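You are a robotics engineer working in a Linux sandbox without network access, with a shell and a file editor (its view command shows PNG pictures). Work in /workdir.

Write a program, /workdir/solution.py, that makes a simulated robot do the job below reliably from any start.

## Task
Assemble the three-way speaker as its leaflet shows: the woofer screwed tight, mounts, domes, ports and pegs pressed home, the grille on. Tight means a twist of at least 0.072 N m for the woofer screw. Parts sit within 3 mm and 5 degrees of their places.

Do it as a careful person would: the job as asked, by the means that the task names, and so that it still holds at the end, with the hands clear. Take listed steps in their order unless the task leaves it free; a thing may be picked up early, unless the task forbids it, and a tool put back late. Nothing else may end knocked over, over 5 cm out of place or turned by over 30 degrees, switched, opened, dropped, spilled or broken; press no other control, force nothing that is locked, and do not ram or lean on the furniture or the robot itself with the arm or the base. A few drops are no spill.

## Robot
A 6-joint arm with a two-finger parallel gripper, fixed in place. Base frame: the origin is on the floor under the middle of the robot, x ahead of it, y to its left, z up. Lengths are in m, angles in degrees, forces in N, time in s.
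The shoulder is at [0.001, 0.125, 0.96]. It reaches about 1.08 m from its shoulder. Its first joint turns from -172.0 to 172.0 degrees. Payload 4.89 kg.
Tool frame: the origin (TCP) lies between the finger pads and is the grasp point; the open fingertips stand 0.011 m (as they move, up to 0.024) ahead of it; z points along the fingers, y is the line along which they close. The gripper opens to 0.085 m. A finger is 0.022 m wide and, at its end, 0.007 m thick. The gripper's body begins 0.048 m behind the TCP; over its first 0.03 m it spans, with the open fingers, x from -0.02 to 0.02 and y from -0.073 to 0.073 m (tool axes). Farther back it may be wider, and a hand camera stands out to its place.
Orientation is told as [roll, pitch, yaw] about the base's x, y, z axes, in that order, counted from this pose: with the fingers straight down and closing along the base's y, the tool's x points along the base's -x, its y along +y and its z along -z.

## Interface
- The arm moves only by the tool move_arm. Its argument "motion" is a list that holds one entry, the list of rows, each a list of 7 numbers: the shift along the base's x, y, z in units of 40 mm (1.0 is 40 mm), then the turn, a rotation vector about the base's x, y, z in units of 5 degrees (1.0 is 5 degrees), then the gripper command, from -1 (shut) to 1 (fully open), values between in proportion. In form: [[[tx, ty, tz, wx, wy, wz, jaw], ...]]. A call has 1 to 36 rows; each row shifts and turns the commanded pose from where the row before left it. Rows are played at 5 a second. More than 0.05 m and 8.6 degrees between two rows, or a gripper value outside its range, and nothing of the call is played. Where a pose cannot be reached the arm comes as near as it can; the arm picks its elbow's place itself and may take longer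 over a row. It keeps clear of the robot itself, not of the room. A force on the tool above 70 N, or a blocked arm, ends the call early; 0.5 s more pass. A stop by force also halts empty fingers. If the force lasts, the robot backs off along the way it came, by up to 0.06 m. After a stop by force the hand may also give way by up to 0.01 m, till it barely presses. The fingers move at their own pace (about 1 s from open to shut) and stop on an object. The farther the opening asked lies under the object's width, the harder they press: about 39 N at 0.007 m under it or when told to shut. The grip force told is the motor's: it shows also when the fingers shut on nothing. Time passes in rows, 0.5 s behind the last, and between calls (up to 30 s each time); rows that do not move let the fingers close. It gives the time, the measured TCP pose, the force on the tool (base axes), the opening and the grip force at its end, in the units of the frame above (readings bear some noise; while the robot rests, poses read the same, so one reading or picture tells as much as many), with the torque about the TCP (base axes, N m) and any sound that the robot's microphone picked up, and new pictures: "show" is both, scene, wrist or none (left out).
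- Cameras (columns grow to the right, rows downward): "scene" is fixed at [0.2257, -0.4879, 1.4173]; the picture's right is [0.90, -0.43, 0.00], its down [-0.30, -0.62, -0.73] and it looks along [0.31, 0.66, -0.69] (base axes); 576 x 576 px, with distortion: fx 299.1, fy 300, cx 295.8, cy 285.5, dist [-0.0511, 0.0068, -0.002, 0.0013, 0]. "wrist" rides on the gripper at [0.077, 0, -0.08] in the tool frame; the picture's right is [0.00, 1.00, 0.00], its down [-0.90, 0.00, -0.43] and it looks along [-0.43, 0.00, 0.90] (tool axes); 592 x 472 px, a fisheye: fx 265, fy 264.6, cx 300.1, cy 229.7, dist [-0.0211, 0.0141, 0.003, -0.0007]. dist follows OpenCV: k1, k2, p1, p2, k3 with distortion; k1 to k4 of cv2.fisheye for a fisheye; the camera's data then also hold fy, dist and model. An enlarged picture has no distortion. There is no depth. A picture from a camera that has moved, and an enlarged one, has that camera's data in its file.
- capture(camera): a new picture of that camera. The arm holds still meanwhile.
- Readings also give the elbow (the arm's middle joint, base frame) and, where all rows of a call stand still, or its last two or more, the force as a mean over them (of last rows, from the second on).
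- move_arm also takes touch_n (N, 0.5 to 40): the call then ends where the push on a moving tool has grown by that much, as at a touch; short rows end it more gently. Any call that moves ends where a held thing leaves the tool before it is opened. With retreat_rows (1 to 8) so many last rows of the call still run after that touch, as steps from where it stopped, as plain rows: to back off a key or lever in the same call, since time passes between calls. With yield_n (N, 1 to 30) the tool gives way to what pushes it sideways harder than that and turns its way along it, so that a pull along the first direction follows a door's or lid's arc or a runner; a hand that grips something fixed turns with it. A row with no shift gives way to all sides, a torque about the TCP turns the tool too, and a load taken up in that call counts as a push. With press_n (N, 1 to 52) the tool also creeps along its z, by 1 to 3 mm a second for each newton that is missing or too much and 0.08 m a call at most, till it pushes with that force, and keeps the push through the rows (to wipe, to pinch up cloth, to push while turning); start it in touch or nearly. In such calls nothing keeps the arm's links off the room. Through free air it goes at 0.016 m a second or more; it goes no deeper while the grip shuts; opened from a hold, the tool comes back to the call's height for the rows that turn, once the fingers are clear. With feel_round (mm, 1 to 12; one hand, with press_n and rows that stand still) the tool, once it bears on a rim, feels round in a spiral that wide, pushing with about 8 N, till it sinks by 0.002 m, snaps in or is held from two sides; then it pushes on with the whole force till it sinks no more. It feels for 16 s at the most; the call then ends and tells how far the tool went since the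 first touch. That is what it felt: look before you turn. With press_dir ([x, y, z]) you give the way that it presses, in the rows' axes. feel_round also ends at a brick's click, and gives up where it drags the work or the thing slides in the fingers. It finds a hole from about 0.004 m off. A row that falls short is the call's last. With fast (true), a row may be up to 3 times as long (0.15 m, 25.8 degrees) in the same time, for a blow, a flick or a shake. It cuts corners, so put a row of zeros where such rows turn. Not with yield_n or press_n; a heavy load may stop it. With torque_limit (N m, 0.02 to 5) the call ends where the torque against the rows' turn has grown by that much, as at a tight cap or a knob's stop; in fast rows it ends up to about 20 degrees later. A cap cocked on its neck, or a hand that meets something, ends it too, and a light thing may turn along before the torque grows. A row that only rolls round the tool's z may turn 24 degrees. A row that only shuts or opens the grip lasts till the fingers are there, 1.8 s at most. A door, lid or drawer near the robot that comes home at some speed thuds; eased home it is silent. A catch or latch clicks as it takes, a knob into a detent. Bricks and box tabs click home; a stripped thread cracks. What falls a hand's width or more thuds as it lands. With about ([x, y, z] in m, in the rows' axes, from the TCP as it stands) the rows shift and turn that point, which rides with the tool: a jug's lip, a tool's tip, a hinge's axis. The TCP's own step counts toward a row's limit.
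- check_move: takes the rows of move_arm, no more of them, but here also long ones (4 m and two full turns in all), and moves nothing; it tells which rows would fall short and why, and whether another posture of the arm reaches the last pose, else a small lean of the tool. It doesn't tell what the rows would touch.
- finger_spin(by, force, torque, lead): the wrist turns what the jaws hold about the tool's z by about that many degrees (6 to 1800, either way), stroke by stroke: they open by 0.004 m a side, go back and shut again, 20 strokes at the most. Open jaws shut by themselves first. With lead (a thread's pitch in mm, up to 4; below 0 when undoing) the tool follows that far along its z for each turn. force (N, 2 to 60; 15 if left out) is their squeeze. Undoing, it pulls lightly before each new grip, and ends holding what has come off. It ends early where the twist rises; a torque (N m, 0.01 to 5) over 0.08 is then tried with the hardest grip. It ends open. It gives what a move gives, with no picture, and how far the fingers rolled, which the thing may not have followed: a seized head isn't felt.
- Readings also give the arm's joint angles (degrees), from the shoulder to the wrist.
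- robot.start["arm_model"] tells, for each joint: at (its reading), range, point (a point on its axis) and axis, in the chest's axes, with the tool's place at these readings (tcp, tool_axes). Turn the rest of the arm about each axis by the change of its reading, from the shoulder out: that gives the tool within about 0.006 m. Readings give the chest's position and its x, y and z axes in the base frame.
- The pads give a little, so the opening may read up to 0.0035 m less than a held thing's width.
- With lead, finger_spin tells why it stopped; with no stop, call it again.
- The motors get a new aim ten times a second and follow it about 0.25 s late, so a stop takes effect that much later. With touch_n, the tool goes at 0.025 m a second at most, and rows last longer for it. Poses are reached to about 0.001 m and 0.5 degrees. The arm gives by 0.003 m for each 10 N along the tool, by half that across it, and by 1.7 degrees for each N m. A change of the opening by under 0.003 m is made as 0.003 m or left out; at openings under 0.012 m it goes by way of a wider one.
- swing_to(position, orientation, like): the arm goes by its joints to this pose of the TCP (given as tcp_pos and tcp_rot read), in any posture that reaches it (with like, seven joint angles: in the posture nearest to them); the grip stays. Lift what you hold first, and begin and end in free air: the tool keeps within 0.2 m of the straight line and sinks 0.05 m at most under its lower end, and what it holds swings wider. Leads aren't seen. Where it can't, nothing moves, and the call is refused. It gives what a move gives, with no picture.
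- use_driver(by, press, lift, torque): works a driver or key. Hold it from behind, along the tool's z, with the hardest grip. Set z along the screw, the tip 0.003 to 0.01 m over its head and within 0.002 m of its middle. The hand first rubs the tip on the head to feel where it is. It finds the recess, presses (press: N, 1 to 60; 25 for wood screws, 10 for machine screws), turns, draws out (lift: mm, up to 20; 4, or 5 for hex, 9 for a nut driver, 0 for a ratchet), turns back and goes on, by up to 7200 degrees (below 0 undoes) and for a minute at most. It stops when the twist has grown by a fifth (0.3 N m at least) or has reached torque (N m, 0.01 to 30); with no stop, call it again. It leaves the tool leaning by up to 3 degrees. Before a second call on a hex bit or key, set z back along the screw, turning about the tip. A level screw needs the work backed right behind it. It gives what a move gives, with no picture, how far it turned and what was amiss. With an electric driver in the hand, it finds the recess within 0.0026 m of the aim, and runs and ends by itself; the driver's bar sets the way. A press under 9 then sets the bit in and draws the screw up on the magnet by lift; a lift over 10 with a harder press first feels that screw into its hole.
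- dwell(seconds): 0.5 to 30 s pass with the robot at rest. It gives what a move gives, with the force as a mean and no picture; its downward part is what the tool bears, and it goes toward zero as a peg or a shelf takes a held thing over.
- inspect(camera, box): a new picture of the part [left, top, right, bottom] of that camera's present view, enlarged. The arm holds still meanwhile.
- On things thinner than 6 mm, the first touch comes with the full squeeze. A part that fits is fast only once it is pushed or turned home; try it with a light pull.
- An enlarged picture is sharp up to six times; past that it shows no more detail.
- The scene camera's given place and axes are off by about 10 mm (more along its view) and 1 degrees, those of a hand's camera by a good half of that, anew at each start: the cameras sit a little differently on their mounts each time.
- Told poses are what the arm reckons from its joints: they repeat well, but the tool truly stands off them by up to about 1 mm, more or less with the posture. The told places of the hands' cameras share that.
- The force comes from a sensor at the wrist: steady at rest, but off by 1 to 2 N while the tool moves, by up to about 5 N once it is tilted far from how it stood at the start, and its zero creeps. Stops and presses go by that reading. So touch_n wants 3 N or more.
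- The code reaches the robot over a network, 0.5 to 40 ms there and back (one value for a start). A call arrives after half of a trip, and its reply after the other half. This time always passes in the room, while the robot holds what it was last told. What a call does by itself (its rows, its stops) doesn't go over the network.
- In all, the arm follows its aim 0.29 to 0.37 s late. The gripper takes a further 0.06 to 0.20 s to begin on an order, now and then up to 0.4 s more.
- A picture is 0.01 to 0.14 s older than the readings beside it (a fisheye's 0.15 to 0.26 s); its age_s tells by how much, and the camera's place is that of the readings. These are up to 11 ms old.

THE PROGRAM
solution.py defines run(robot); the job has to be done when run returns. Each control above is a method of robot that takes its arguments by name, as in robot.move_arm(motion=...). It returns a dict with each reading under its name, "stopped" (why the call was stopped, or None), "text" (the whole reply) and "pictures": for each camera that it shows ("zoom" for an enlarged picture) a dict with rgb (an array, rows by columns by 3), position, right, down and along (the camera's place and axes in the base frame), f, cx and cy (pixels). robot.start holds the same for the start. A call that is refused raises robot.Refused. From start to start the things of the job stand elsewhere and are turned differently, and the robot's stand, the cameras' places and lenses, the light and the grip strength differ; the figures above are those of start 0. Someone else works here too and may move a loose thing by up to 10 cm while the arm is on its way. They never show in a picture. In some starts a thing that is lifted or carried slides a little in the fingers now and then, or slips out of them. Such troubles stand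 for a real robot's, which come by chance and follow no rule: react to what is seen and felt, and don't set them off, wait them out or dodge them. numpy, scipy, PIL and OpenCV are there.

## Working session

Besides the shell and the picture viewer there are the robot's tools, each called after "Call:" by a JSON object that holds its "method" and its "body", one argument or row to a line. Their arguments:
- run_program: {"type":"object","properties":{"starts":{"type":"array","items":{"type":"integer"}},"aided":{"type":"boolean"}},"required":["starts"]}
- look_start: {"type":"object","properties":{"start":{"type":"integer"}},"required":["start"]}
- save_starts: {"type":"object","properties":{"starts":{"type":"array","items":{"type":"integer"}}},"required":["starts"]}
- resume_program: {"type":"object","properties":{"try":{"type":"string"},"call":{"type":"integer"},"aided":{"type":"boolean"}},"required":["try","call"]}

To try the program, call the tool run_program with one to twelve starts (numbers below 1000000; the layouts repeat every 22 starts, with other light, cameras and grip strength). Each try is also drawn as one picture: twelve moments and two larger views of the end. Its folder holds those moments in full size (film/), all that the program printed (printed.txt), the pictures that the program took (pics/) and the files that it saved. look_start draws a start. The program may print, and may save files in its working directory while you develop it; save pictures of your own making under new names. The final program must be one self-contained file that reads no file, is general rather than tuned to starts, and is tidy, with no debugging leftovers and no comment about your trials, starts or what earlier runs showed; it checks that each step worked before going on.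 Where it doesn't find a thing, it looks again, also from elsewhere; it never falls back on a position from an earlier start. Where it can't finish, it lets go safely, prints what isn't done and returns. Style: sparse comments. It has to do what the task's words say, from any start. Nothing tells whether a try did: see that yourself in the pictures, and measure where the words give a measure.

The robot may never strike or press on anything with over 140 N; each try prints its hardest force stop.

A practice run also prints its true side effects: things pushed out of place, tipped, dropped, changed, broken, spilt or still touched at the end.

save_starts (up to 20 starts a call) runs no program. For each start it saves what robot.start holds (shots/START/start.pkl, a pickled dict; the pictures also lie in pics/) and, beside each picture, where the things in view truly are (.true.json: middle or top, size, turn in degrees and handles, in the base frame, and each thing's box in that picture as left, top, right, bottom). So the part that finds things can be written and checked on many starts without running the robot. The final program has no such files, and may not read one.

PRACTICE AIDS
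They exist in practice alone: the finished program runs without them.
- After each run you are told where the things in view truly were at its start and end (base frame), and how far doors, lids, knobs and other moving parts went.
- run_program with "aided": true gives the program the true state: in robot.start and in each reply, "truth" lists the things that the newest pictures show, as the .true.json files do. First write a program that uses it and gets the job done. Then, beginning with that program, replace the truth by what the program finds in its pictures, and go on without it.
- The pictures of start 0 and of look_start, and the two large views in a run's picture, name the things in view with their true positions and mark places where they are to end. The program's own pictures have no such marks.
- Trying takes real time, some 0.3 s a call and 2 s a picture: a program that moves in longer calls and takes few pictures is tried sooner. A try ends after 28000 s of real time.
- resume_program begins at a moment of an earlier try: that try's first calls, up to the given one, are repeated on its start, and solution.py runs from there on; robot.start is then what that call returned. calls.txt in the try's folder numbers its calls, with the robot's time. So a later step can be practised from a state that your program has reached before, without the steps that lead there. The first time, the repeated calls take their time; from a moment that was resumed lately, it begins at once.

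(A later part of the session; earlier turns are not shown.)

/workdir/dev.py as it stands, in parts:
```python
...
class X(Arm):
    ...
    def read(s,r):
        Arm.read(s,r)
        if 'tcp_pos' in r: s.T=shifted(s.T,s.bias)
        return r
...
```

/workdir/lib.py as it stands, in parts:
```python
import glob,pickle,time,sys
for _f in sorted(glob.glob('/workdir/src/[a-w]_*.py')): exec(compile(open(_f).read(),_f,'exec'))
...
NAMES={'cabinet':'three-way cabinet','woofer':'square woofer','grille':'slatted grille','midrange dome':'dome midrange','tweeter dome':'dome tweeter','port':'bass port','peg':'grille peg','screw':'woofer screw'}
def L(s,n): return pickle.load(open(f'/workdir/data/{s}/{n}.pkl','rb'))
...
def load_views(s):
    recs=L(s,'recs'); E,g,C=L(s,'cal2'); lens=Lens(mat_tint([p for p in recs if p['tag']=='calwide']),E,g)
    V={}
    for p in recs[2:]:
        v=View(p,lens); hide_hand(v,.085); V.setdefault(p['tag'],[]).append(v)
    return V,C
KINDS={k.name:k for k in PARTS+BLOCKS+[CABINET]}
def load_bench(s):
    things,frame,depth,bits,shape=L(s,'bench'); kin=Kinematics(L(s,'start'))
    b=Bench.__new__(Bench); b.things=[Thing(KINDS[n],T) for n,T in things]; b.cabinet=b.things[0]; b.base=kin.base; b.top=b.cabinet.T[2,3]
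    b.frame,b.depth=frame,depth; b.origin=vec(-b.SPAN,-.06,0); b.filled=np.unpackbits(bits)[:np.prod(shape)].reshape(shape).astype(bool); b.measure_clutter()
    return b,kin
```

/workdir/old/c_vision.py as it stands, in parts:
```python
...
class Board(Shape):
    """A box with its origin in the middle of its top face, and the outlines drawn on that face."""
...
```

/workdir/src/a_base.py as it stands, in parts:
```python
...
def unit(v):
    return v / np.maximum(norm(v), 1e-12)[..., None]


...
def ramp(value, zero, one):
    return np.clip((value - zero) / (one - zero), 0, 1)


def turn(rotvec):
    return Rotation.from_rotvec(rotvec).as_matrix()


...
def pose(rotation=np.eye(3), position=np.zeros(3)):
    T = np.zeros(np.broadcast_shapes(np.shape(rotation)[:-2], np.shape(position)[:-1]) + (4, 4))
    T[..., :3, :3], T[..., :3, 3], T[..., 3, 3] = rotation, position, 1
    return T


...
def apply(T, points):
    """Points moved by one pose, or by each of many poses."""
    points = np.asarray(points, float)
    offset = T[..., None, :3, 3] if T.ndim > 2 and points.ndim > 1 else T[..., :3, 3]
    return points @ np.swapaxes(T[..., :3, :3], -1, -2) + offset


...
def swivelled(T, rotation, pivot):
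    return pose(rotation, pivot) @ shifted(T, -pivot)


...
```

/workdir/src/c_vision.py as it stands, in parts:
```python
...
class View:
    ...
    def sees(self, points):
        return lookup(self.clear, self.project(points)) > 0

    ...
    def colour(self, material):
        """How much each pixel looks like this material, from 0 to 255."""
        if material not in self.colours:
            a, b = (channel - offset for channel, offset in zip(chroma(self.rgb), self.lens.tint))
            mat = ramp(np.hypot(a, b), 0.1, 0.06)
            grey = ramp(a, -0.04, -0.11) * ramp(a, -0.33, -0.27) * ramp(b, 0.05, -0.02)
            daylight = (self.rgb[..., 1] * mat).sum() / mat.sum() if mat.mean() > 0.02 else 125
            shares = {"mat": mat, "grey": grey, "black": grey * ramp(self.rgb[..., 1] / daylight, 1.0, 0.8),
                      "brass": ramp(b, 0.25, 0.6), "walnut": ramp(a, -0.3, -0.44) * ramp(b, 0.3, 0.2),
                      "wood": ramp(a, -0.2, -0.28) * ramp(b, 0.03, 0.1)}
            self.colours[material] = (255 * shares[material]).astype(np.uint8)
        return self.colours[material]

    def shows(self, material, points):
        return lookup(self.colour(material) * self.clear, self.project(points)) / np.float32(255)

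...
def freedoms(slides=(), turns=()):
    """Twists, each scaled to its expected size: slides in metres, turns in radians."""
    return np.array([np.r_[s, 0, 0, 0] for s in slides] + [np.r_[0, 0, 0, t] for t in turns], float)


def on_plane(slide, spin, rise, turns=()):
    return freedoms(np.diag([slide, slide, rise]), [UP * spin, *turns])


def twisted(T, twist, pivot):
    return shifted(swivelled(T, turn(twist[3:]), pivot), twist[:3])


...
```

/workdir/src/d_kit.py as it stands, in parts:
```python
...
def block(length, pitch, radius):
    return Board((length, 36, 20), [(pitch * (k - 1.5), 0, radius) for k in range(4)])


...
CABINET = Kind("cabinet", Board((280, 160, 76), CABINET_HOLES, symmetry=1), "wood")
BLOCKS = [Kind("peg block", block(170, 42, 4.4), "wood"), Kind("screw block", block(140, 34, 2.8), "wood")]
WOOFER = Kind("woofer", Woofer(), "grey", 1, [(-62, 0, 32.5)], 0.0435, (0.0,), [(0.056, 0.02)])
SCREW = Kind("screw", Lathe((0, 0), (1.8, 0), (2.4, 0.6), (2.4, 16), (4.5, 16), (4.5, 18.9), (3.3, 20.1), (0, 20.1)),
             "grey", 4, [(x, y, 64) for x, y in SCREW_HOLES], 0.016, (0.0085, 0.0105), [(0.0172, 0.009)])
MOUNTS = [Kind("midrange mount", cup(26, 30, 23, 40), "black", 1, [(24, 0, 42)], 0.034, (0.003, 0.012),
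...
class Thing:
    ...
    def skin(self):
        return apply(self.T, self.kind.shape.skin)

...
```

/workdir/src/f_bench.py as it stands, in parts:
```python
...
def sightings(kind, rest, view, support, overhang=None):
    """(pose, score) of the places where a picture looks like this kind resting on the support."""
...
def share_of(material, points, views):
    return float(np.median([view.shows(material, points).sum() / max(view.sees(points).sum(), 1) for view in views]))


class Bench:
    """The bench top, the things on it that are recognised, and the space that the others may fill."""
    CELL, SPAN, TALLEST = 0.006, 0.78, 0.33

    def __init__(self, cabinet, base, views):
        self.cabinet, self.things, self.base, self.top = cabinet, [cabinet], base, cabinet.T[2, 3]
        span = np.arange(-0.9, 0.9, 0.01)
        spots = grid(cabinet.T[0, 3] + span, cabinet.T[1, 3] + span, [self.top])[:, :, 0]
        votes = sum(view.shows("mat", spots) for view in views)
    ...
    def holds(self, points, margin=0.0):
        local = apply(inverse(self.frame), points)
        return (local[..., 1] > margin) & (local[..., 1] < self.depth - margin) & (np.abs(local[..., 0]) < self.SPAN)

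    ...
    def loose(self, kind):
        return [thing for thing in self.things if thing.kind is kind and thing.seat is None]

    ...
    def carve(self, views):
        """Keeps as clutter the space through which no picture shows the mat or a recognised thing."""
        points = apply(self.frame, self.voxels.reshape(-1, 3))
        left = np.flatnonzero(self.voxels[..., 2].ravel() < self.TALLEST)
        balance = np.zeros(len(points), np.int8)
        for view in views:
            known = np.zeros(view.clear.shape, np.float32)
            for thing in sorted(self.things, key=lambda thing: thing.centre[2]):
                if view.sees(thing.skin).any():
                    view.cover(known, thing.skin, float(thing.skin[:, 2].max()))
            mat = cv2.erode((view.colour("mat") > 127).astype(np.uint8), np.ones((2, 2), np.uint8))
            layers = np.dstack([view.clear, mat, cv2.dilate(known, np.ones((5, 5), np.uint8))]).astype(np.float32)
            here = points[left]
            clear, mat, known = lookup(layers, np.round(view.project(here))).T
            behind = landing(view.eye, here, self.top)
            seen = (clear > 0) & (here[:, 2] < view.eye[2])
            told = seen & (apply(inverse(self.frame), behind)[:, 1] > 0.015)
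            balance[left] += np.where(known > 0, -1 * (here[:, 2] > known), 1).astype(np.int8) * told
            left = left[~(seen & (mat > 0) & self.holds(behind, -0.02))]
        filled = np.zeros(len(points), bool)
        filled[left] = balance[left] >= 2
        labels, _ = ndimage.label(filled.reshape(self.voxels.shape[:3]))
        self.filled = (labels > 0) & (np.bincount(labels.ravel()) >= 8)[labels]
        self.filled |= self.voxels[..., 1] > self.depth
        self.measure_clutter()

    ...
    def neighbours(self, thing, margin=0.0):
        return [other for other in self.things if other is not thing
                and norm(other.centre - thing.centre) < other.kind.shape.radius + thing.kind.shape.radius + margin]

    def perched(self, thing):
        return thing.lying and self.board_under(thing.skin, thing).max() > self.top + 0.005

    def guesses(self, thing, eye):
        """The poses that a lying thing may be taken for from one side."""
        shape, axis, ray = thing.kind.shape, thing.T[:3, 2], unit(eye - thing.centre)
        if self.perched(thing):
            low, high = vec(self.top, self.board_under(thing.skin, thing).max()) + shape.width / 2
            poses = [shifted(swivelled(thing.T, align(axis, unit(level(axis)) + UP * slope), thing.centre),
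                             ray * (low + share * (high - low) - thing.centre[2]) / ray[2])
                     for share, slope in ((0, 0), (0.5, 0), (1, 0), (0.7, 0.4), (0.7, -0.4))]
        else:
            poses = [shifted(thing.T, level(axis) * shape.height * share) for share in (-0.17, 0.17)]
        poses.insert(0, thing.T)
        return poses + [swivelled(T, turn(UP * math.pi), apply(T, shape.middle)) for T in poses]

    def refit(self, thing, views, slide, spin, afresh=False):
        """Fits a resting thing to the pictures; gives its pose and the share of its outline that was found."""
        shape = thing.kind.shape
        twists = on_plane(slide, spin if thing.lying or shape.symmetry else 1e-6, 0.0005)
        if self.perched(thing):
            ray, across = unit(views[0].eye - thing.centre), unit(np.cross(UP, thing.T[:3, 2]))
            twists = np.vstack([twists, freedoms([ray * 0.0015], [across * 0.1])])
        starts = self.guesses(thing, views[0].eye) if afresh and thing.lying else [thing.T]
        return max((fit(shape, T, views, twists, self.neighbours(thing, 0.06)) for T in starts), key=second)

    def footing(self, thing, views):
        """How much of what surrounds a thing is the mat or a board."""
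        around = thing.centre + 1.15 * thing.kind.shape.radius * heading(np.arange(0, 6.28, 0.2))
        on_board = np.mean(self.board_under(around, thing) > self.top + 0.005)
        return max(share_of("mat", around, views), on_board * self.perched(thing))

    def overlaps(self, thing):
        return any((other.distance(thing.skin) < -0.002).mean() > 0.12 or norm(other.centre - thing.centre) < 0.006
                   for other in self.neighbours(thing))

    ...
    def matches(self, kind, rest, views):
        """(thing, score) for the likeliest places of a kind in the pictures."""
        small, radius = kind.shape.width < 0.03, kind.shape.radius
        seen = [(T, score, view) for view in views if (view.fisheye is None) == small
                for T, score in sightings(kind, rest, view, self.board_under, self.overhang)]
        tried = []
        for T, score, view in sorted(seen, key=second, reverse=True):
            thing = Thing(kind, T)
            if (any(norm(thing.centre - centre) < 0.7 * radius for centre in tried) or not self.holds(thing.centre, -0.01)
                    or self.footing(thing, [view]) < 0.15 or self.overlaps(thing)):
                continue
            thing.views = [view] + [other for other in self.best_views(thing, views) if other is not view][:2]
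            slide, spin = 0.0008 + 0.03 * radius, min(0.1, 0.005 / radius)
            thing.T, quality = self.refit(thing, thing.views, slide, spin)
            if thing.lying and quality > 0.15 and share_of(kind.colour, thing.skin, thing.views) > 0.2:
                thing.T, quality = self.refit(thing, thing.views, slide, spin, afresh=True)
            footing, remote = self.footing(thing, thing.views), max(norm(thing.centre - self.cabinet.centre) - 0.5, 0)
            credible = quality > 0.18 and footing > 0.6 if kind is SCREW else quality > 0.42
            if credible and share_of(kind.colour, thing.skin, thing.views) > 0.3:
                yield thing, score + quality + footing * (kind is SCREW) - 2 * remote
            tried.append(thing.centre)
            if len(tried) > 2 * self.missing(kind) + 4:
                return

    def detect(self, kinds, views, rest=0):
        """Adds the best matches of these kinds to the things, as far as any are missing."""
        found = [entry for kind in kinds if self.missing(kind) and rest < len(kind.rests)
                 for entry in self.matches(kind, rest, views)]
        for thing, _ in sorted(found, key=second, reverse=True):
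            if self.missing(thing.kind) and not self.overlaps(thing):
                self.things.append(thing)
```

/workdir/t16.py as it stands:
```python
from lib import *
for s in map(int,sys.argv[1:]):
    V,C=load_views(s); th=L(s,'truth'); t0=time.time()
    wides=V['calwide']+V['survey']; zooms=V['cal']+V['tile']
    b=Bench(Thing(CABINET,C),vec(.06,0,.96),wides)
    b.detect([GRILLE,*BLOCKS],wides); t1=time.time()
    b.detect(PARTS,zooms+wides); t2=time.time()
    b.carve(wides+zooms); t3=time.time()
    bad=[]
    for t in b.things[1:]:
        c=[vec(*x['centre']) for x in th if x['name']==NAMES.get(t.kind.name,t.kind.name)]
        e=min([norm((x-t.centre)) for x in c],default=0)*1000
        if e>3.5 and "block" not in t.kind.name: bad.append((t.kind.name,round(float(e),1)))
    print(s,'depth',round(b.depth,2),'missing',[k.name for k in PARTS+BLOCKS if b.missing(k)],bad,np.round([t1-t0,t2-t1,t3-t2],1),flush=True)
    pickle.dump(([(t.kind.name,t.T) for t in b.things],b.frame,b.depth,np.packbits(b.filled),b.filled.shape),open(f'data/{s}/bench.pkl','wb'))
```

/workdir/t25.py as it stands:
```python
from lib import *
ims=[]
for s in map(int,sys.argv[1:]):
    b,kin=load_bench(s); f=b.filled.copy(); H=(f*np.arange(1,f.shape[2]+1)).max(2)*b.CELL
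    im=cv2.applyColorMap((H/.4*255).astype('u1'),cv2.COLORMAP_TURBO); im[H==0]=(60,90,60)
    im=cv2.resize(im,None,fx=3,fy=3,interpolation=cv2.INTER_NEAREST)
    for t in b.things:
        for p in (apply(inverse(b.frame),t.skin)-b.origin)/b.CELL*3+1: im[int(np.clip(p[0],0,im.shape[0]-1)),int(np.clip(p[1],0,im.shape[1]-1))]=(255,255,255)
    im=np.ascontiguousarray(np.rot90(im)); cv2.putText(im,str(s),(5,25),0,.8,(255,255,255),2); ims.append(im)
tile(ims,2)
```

View /workdir/v/a.png

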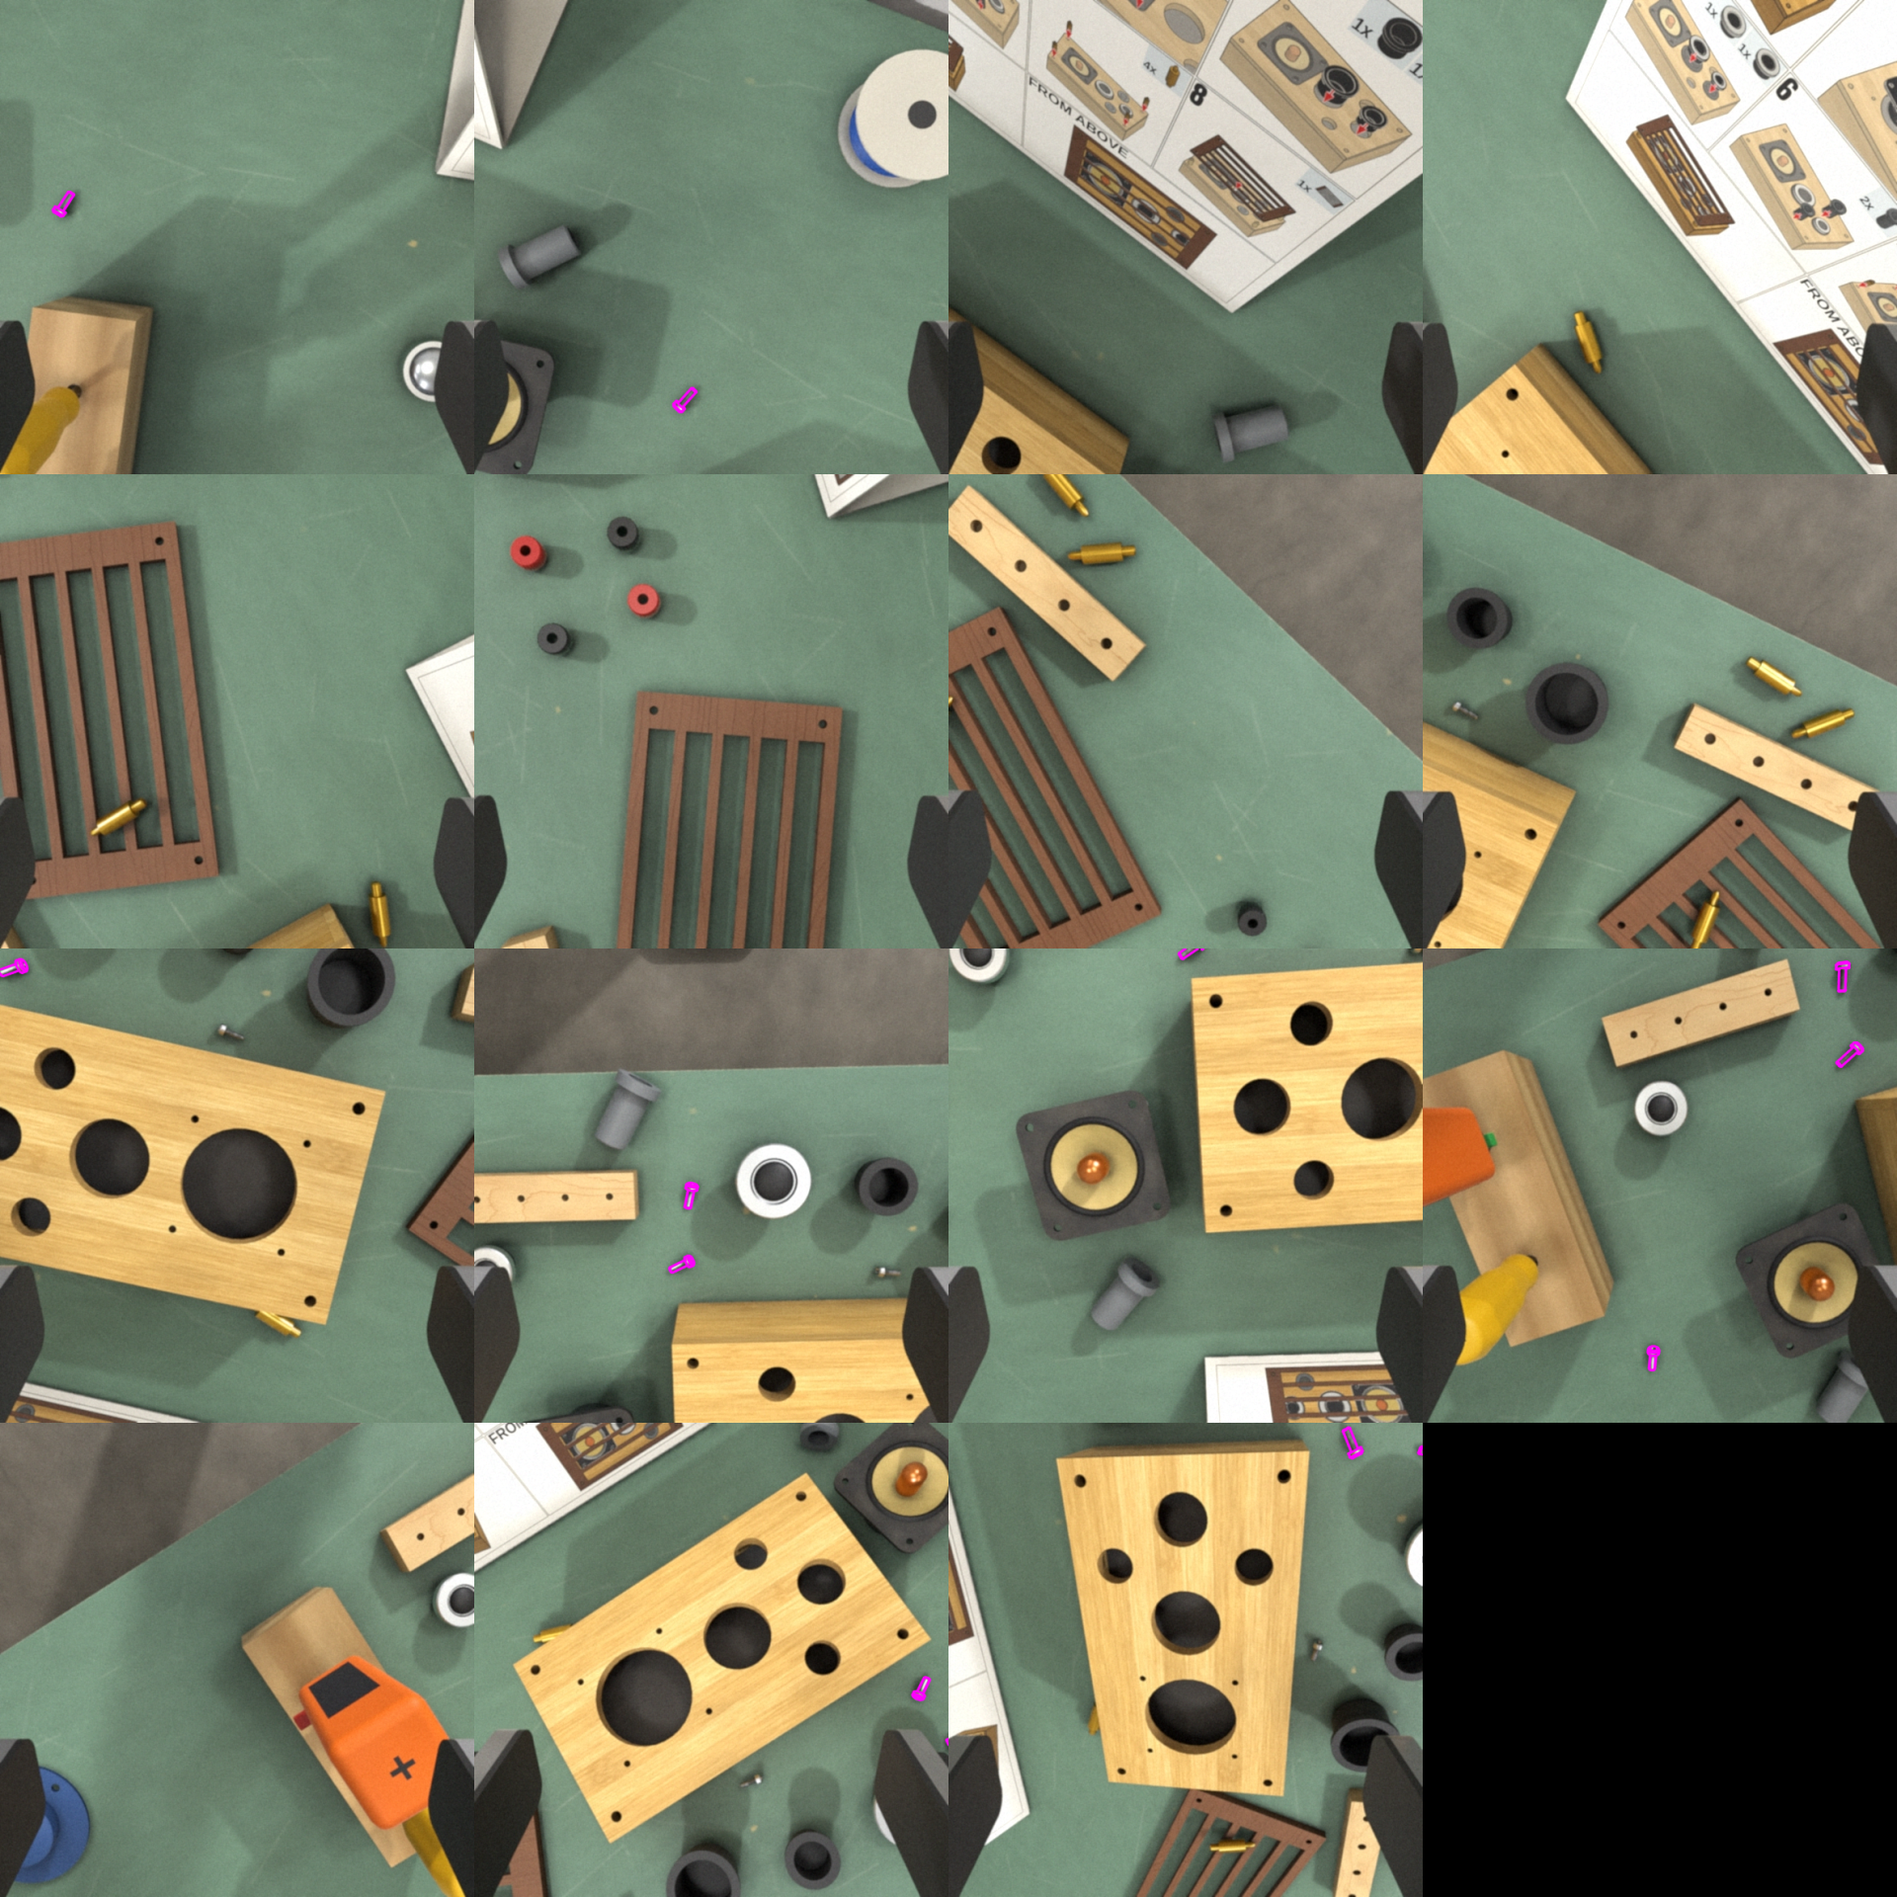

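```bash
cd /workdir; python3 - <<'E'
p='src/c_vision.py'; s=open(p).read()
s=s.replace('''"brass": ramp(b, 0.25, 0.6), "walnut"''','''"steel": (1 - mat) * ramp(b, 0.6, 0.4), "brass": ramp(b, 0.25, 0.6),
                      "walnut"''').replace('''ramp(b, 0.3, 0.2),
                      "wood"''','''ramp(b, 0.3, 0.2),
                      "wood"''')
s=s.replace('''        if material not in self.colours:''','''        if (material, self.lens.tint) not in self.colours:''').replace("self.colours[material] =","self.colours[material, self.lens.tint] =").replace("return self.colours[material]","return self.colours[material, self.lens.tint]")
open(p,'w').write(s)
p='src/d_kit.py'; s=open(p).read()
s=s.replace('"grey", 4, [(x, y, 64)','"steel", 4, [(x, y, 64)').replace("Board((length, 36, 20)","Board((length, 37, 20)").replace("block(170,","block(172,").replace("block(140,","block(141,")
open(p,'w').write(s)
p='src/f_bench.py'; s=open(p).read()
s=s.replace('''        filled = np.zeros(len(points), bool)
        filled[left] = balance[left] >= 2
        labels, _ = ndimage.label(filled.reshape(self.voxels.shape[:3]))
        self.filled = (labels > 0) & (np.bincount(labels.ravel()) >= 8)[labels]
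''','''        filled = np.zeros(self.voxels.shape[:3], bool)
        filled.flat[left] = balance[left] >= 2
        footprint = ndimage.binary_opening(filled[..., 1:3].all(-1), np.ones((2, 2)))
        labels, _ = ndimage.label(filled & ndimage.binary_dilation(footprint, iterations=2)[..., None])
        self.filled = (labels > 0) & np.isin(labels, labels[footprint, 1])
''')
s=s.replace('''        tried = []
        for T, score, view in sorted(seen''','''        least_quality, least_footing = (0.18, 0.55) if kind is SCREW else (0.42, 0.15)
        tried = []
        for T, score, view in sorted(seen''').replace("or self.footing(thing, [view]) < 0.15 or","or self.footing(thing, [view]) < least_footing or")
s=s.replace('''            credible = quality > 0.18 and footing > 0.6 if kind is SCREW else quality > 0.42
            if credible and share_of(kind.colour, thing.skin, thing.views) > 0.3:
                yield thing, score + quality + footing * (kind is SCREW) - 2 * remote
''','''            likeness = share_of(kind.colour, thing.skin, thing.views)
            DEBUG(kind.name, thing.centre, round(score, 2), round(quality, 2), round(footing, 2), round(likeness, 2))
            if quality > least_quality and footing > least_footing and likeness > 0.3:
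                yield thing, score + quality - (1 - footing) * (kind is SCREW) - 2 * remote
''')
open(p,'w').write(s)
E
sed -i 's/^import glob,pickle,time,sys/import glob,pickle,time,sys\nDEBUG=lambda *a,**k: None/' lib.py
cat > t29.py <<'E'
import lib
from lib import *
for s,k in [a.split(':') for a in sys.argv[1:]]:
    s=int(s); V,C=load_views(s); b,kin=load_bench(s); b.things=[t for t in b.things if t.kind.name!=k]
    print(s,[x['centre'] for x in L(s,'truth') if x['name']==NAMES[k]])
    lib.DEBUG=print
    b.detect([KINDS[k]],sum(V.values(),[])); print([t.centre for t in b.loose(KINDS[k])])
E
python3 t29.py 21:screw 14:peg 13:peg
```

```text
21 [[0.629, -0.028, 0.723], [0.685, -0.037, 0.723], [0.696, 0.133, 0.723], [0.88, -0.255, 0.723]]
screw [ 0.6283 -0.0277  0.7239] 0.87 0.39 0.99 0.82
screw [ 0.6854 -0.0362  0.7235] 0.86 0.39 1.0 0.84
screw [ 0.8793 -0.2539  0.7234] 0.85 0.32 1.0 0.72
screw [0.6945 0.1342 0.7239] 0.76 0.42 0.96 0.73
screw [ 0.9339 -0.0859  0.724 ] 0.69 0.1 0.68 0.73
screw [0.8055 0.4795 0.7319] 0.66 0.1 1.0 0.49
screw [1.0598 0.4076 0.7239] 0.66 0.1 0.8 0.0
screw [0.7837 0.4144 0.7245] 0.64 0.42 1.0 0.96
screw [ 1.2291 -0.2916  0.7239] 0.63 0.2 0.54 0.89
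screw [0.887  0.5209 0.733 ] 0.63 0.02 0.94 0.75
screw [1.0143 0.0085 0.7241] 0.61 0.32 0.5 1.0
screw [0.7388 0.524  0.7241] 0.61 0.24 0.75 1.0
screw [0.6311 0.1139 0.7242] 0.6 0.32 0.49 0.96
[array([ 0.6854, -0.0362,  0.7235]), array([ 0.6283, -0.0277,  0.7239]), array([ 0.8793, -0.2539,  0.7234]), array([0.6945, 0.1342, 0.7239])]
14 [[0.384, 0.307, 0.727], [0.519, 0.38, 0.727], [0.374, 0.337, 0.727], [0.606, 0.396, 0.727]]
peg [0.5191 0.3808 0.7256] 0.77 0.73 0.68 0.57
peg [0.6067 0.3963 0.7251] 0.7 0.71 0.56 0.83
peg [0.3738 0.3378 0.7266] 0.56 0.68 0.34 0.61
peg [1.2062 0.0756 0.7263] 0.54 0.26 0.38 0.84
peg [1.1987 0.0414 0.7262] 0.52 0.18 0.53 0.74
peg [1.169  0.0537 0.7263] 0.42 0.18 0.22 0.91
peg [ 1.1114 -0.007   0.7262] 0.39 0.21 0.42 0.6
peg [ 1.0703 -0.0434  0.7262] 0.37 0.09 1.0 0.0
[array([0.5191, 0.3808, 0.7256]), array([0.6067, 0.3963, 0.7251]), array([0.3738, 0.3378, 0.7266])]
13 [[0.309, 0.656, 0.727], [0.541, 0.662, 0.736], [0.584, 0.589, 0.736], [0.513, 0.6, 0.736]]
peg [0.5809 0.595  0.7304] 0.88 0.39 0.59 0.65
peg [0.5418 0.6621 0.7341] 0.76 0.69 0.66 0.8
peg [0.3093 0.656  0.7252] 0.73 0.65 1.0 0.53
peg [0.5136 0.6    0.7344] 0.68 0.67 1.0 0.74
peg [1.0208 0.0958 0.7251] 0.53 0.11 0.44 0.0
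peg [0.8805 0.1301 0.725 ] 0.5 0.08 1.0 0.0
peg [1.0203 0.2407 0.725 ] 0.48 0.09 0.53 0.0
peg [0.929 0.18  0.725] 0.37 0.06 0.87 0.0
[array([0.5418, 0.6621, 0.7341]), array([0.3093, 0.656 , 0.7252]), array([0.5136, 0.6   , 0.7344])]
```

```bash
cd /workdir; python3 - <<'E'
p='src/f_bench.py'; s=open(p).read()
a=s.index('    def guesses(self'); b=s.index('    def footing(self')
s=s[:a]+'''    def refit(self, thing, views, slide, spin, afresh=False):
        """Fits a resting thing to the pictures; gives its pose and the share of its outline that was found."""
        shape, starts = thing.kind.shape, [thing.T]
        twists = on_plane(slide, spin if thing.lying or shape.symmetry else 1e-6, 0.0005)
        wider = on_plane(0.15 * shape.radius, 0.15, 0.0005)
        if self.perched(thing):
            ray, across = unit(views[0].eye - thing.centre), unit(np.cross(UP, thing.T[:3, 2]))
            twists = np.vstack([twists, freedoms([ray * 0.0015], [across * 0.08])])
            wider = np.vstack([wider, freedoms([ray * 0.008], [across * 0.25])])
        if afresh and thing.lying:
            starts.append(match_colour(thing, views, wider))
            starts += [swivelled(T, turn(math.pi * unit(UP - T[:3, 2] * T[2, 2])), apply(T, shape.middle)) for T in starts]
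        return max((fit(shape, T, views, twists, self.neighbours(thing, 0.06)) for T in starts), key=second)

'''+s[b:]
s=s.replace('''class Bench:''','''def match_colour(thing, views, twists):
    """The pose near the thing's own at which the most of it has its colour in all the pictures."""
    arms, random = thing.skin[::len(thing.skin) // 80 + 1] - thing.centre, np.random.default_rng(0)
    states = np.zeros((1, len(twists)))
    for scatter in (1, 0.5, 0.25, 0.12):
        states = np.repeat(states, 600 // len(states), 0)
        states = states + scatter * random.normal(size=states.shape)
        moves = states @ twists
        points = apply(pose(turn(moves[:, 3:]), thing.centre + moves[:, :3]), arms)
        score = sum(np.where(view.sees(points), view.shows(thing.kind.colour, points), 0.7).mean(1) for view in views)
        states = states[np.argsort(0.004 * dot(states, states) - score)[:15]]
    return twisted(thing.T, states[0] @ twists, thing.centre)


class Bench:''')
s=s.replace("if thing.lying and quality > 0.15 and share_of","if thing.lying and quality > 0.12 and share_of")
open(p,'w').write(s)
E
python3 t29.py 13:peg 2:peg 15:peg 17:peg 20:peg 21:peg 21:port | grep -v ' 0.0$'
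cat > t30.py <<'E'
from lib import *
V,C=load_views(14); b,kin=load_bench(14); c=vec(0.384, 0.307, 0.727)
for v in V['tile']+V['cal']:
    if v.sees(c[None])[0]:
        for T,sc in sightings(PEG,0,v,b.board_under,b.overhang):
            t=Thing(PEG,T); print(t.centre,sc,b.footing(t,[v]),b.holds(t.centre,-.01),b.overlaps(t))
E
python3 t30.py
```

```text
13 [[0.309, 0.656, 0.727], [0.541, 0.662, 0.736], [0.584, 0.589, 0.736], [0.513, 0.6, 0.736]]
peg [0.5837 0.589  0.7343] 0.88 0.78 0.62 0.82
peg [0.5418 0.6621 0.7343] 0.76 0.69 0.66 0.8
peg [0.3094 0.6561 0.7249] 0.73 0.67 1.0 0.54
peg [0.5136 0.6    0.7344] 0.68 0.67 1.0 0.74
[array([0.5837, 0.589 , 0.7343]), array([0.5418, 0.6621, 0.7343]), array([0.3094, 0.6561, 0.7249]), array([0.5136, 0.6   , 0.7344])]
2 [[0.542, 0.257, 0.727], [0.25, 0.325, 0.727], [0.388, 0.482, 0.727], [0.394, 0.245, 0.727]]
peg [0.3943 0.2442 0.7255] 0.84 0.69 0.56 0.77
peg [0.3888 0.4805 0.7248] 0.76 0.72 0.81 0.84
peg [0.5419 0.2567 0.7244] 0.76 0.82 1.0 0.8
peg [0.25   0.3231 0.7261] 0.74 0.77 0.8 0.65
peg [1.085  0.0154 0.7254] 0.55 0.11 0.47 0.01
peg [ 1.0031 -0.0434  0.7254] 0.42 0.08 0.44 0.01
peg [0.7993 0.3089 0.8007] 0.31 0.14 1.0 0.08
[array([0.5419, 0.2567, 0.7244]), array([0.3943, 0.2442, 0.7255]), array([0.25  , 0.3231, 0.7261]), array([0.3888, 0.4805, 0.7248])]
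15 [[0.518, 0.738, 0.73], [0.472, 0.62, 0.727], [0.258, 0.616, 0.727], [0.539, 0.542, 0.737]]
peg [0.5404 0.5424 0.7342] 0.89 0.76 0.52 0.79
peg [0.473  0.6201 0.7258] 0.87 0.74 1.0 0.71
peg [0.2588 0.6154 0.7254] 0.86 0.73 0.87 0.73
peg [0.5183 0.7383 0.7287] 0.85 0.74 0.75 0.77
peg [1.0625 0.2844 0.7259] 0.54 0.21 0.27 0.75
peg [0.9639 0.2012 0.726 ] 0.49 0.08 0.44 0.02
[array([0.5404, 0.5424, 0.7342]), array([0.473 , 0.6201, 0.7258]), array([0.5183, 0.7383, 0.7287]), array([0.2588, 0.6154, 0.7254])]
17 [[0.543, 0.626, 0.737], [0.524, 0.182, 0.727], [0.701, 0.569, 0.727], [0.348, 0.54, 0.727]]
peg [0.7019 0.568  0.7267] 0.86 0.7 0.78 0.74
peg [0.5438 0.625  0.7362] 0.81 0.64 1.0 0.7
peg [0.5249 0.1807 0.7261] 0.73 0.72 0.69 0.56
peg [0.3489 0.5396 0.726 ] 0.69 0.7 1.0 0.69
peg [1.1077 0.106  0.7264] 0.54 0.08 0.38 0.05
peg [1.0079 0.0265 0.7264] 0.49 0.05 0.22 0.01
peg [1.0329 0.0015 0.7263] 0.47 0.24 0.11 0.65
peg [ 1.0342 -0.0264  0.7263] 0.46 0.27 0.43 0.5
[array([0.7019, 0.568 , 0.7267]), array([0.5249, 0.1807, 0.7261]), array([0.5438, 0.625 , 0.7362]), array([0.3489, 0.5396, 0.726 ])]
20 [[0.876, 0.005, 0.735], [0.812, -0.15, 0.737], [0.922, -0.034, 0.727], [0.739, 0.06, 0.727]]
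peg [ 0.9211 -0.0345  0.7243] 0.89 0.68 1.0 0.77
peg [ 0.8112 -0.1498  0.7355] 0.83 0.81 1.0 0.76
peg [0.8749 0.0052 0.7346] 0.83 0.79 0.81 0.8
peg [0.7381 0.06   0.727 ] 0.72 0.79 0.94 0.65
[array([ 0.8112, -0.1498,  0.7355]), array([0.8749, 0.0052, 0.7346]), array([ 0.9211, -0.0345,  0.7243]), array([0.7381, 0.06  , 0.727 ])]
21 [[0.583, 0.394, 0.727], [0.566, 0.343, 0.727], [0.911, 0.215, 0.727], [0.769, 0.382, 0.737]]
peg [0.9099 0.2163 0.7271] 0.86 0.71 0.82 0.8
peg [0.5823 0.3948 0.726 ] 0.77 0.73 0.79 0.7
peg [0.7678 0.3823 0.7367] 0.72 0.71 1.0 0.71
peg [0.5657 0.3435 0.7275] 0.62 0.7 1.0 0.45
peg [ 0.7053 -0.3249  0.7272] 0.47 0.15 0.25 0.11
peg [ 0.7967 -0.3251  0.7271] 0.4 0.1 0.3 0.31
peg [ 0.7485 -0.3268  0.7271] 0.37 0.09 0.31 0.23
[array([0.9099, 0.2163, 0.7271]), array([0.5823, 0.3948, 0.726 ]), array([0.7678, 0.3823, 0.7367]), array([0.5657, 0.3435, 0.7275])]
21 [[0.561, -0.075, 0.736], [0.947, -0.11, 0.736]]
port [ 0.5605 -0.0746  0.7356] 0.79 0.74 0.79 0.95
port [ 0.9465 -0.1079  0.7355] 0.71 0.67 1.0 0.95
port [0.6591 0.2281 0.7358] 0.65 0.09 0.62 0.7
port [1.032  0.3497 0.7354] 0.64 0.18 0.76 0.91
port [ 0.8048 -0.5575  0.736 ] 0.63 0.23 0.72 0.49
port [ 1.0196 -0.0191  0.7355] 0.62 0.26 0.54 0.87
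port [ 0.8901 -0.128   0.7358] 0.62 0.08 0.74 0.12
port [0.7883 0.1321 0.8123] 0.61 0.15 1.0 0.4
port [1.021  0.3134 0.7359] 0.61 0.05 0.65 0.66
[array([ 0.5605, -0.0746,  0.7356]), array([ 0.9465, -0.1079,  0.7355])]
[0.3728 0.3367 0.7263] 0.5649922 0.3555147051811218 True True
[0.3839 0.3059 0.7263] 0.33234814 0.13737745583057404 True False
[0.5181 0.3829 0.7263] 0.47065085 0.75 True True
[0.6062 0.3961 0.7263] 0.70363325 0.5625 True True
```

```bash
cd /workdir; sed -i 's/else (0.42, 0.15)/else (0.42, 0.1)/' src/f_bench.py; export OMP_NUM_THREADS=1 OPENBLAS_NUM_THREADS=1; (python3 t16.py 0 1 2 3 4 5 6 7 8 9 10 > o1 2>&1 &  python3 t16.py 11 12 13 14 15 16 17 18 19 20 21 > o2 2>&1; wait); cat o1 o2; python3 t25.py 0 13 14 20 21 4
```

```text
Still running in the background as job /tmp/bash_jobs.1000/3c5b2c3ed477 (pid 4334).
```

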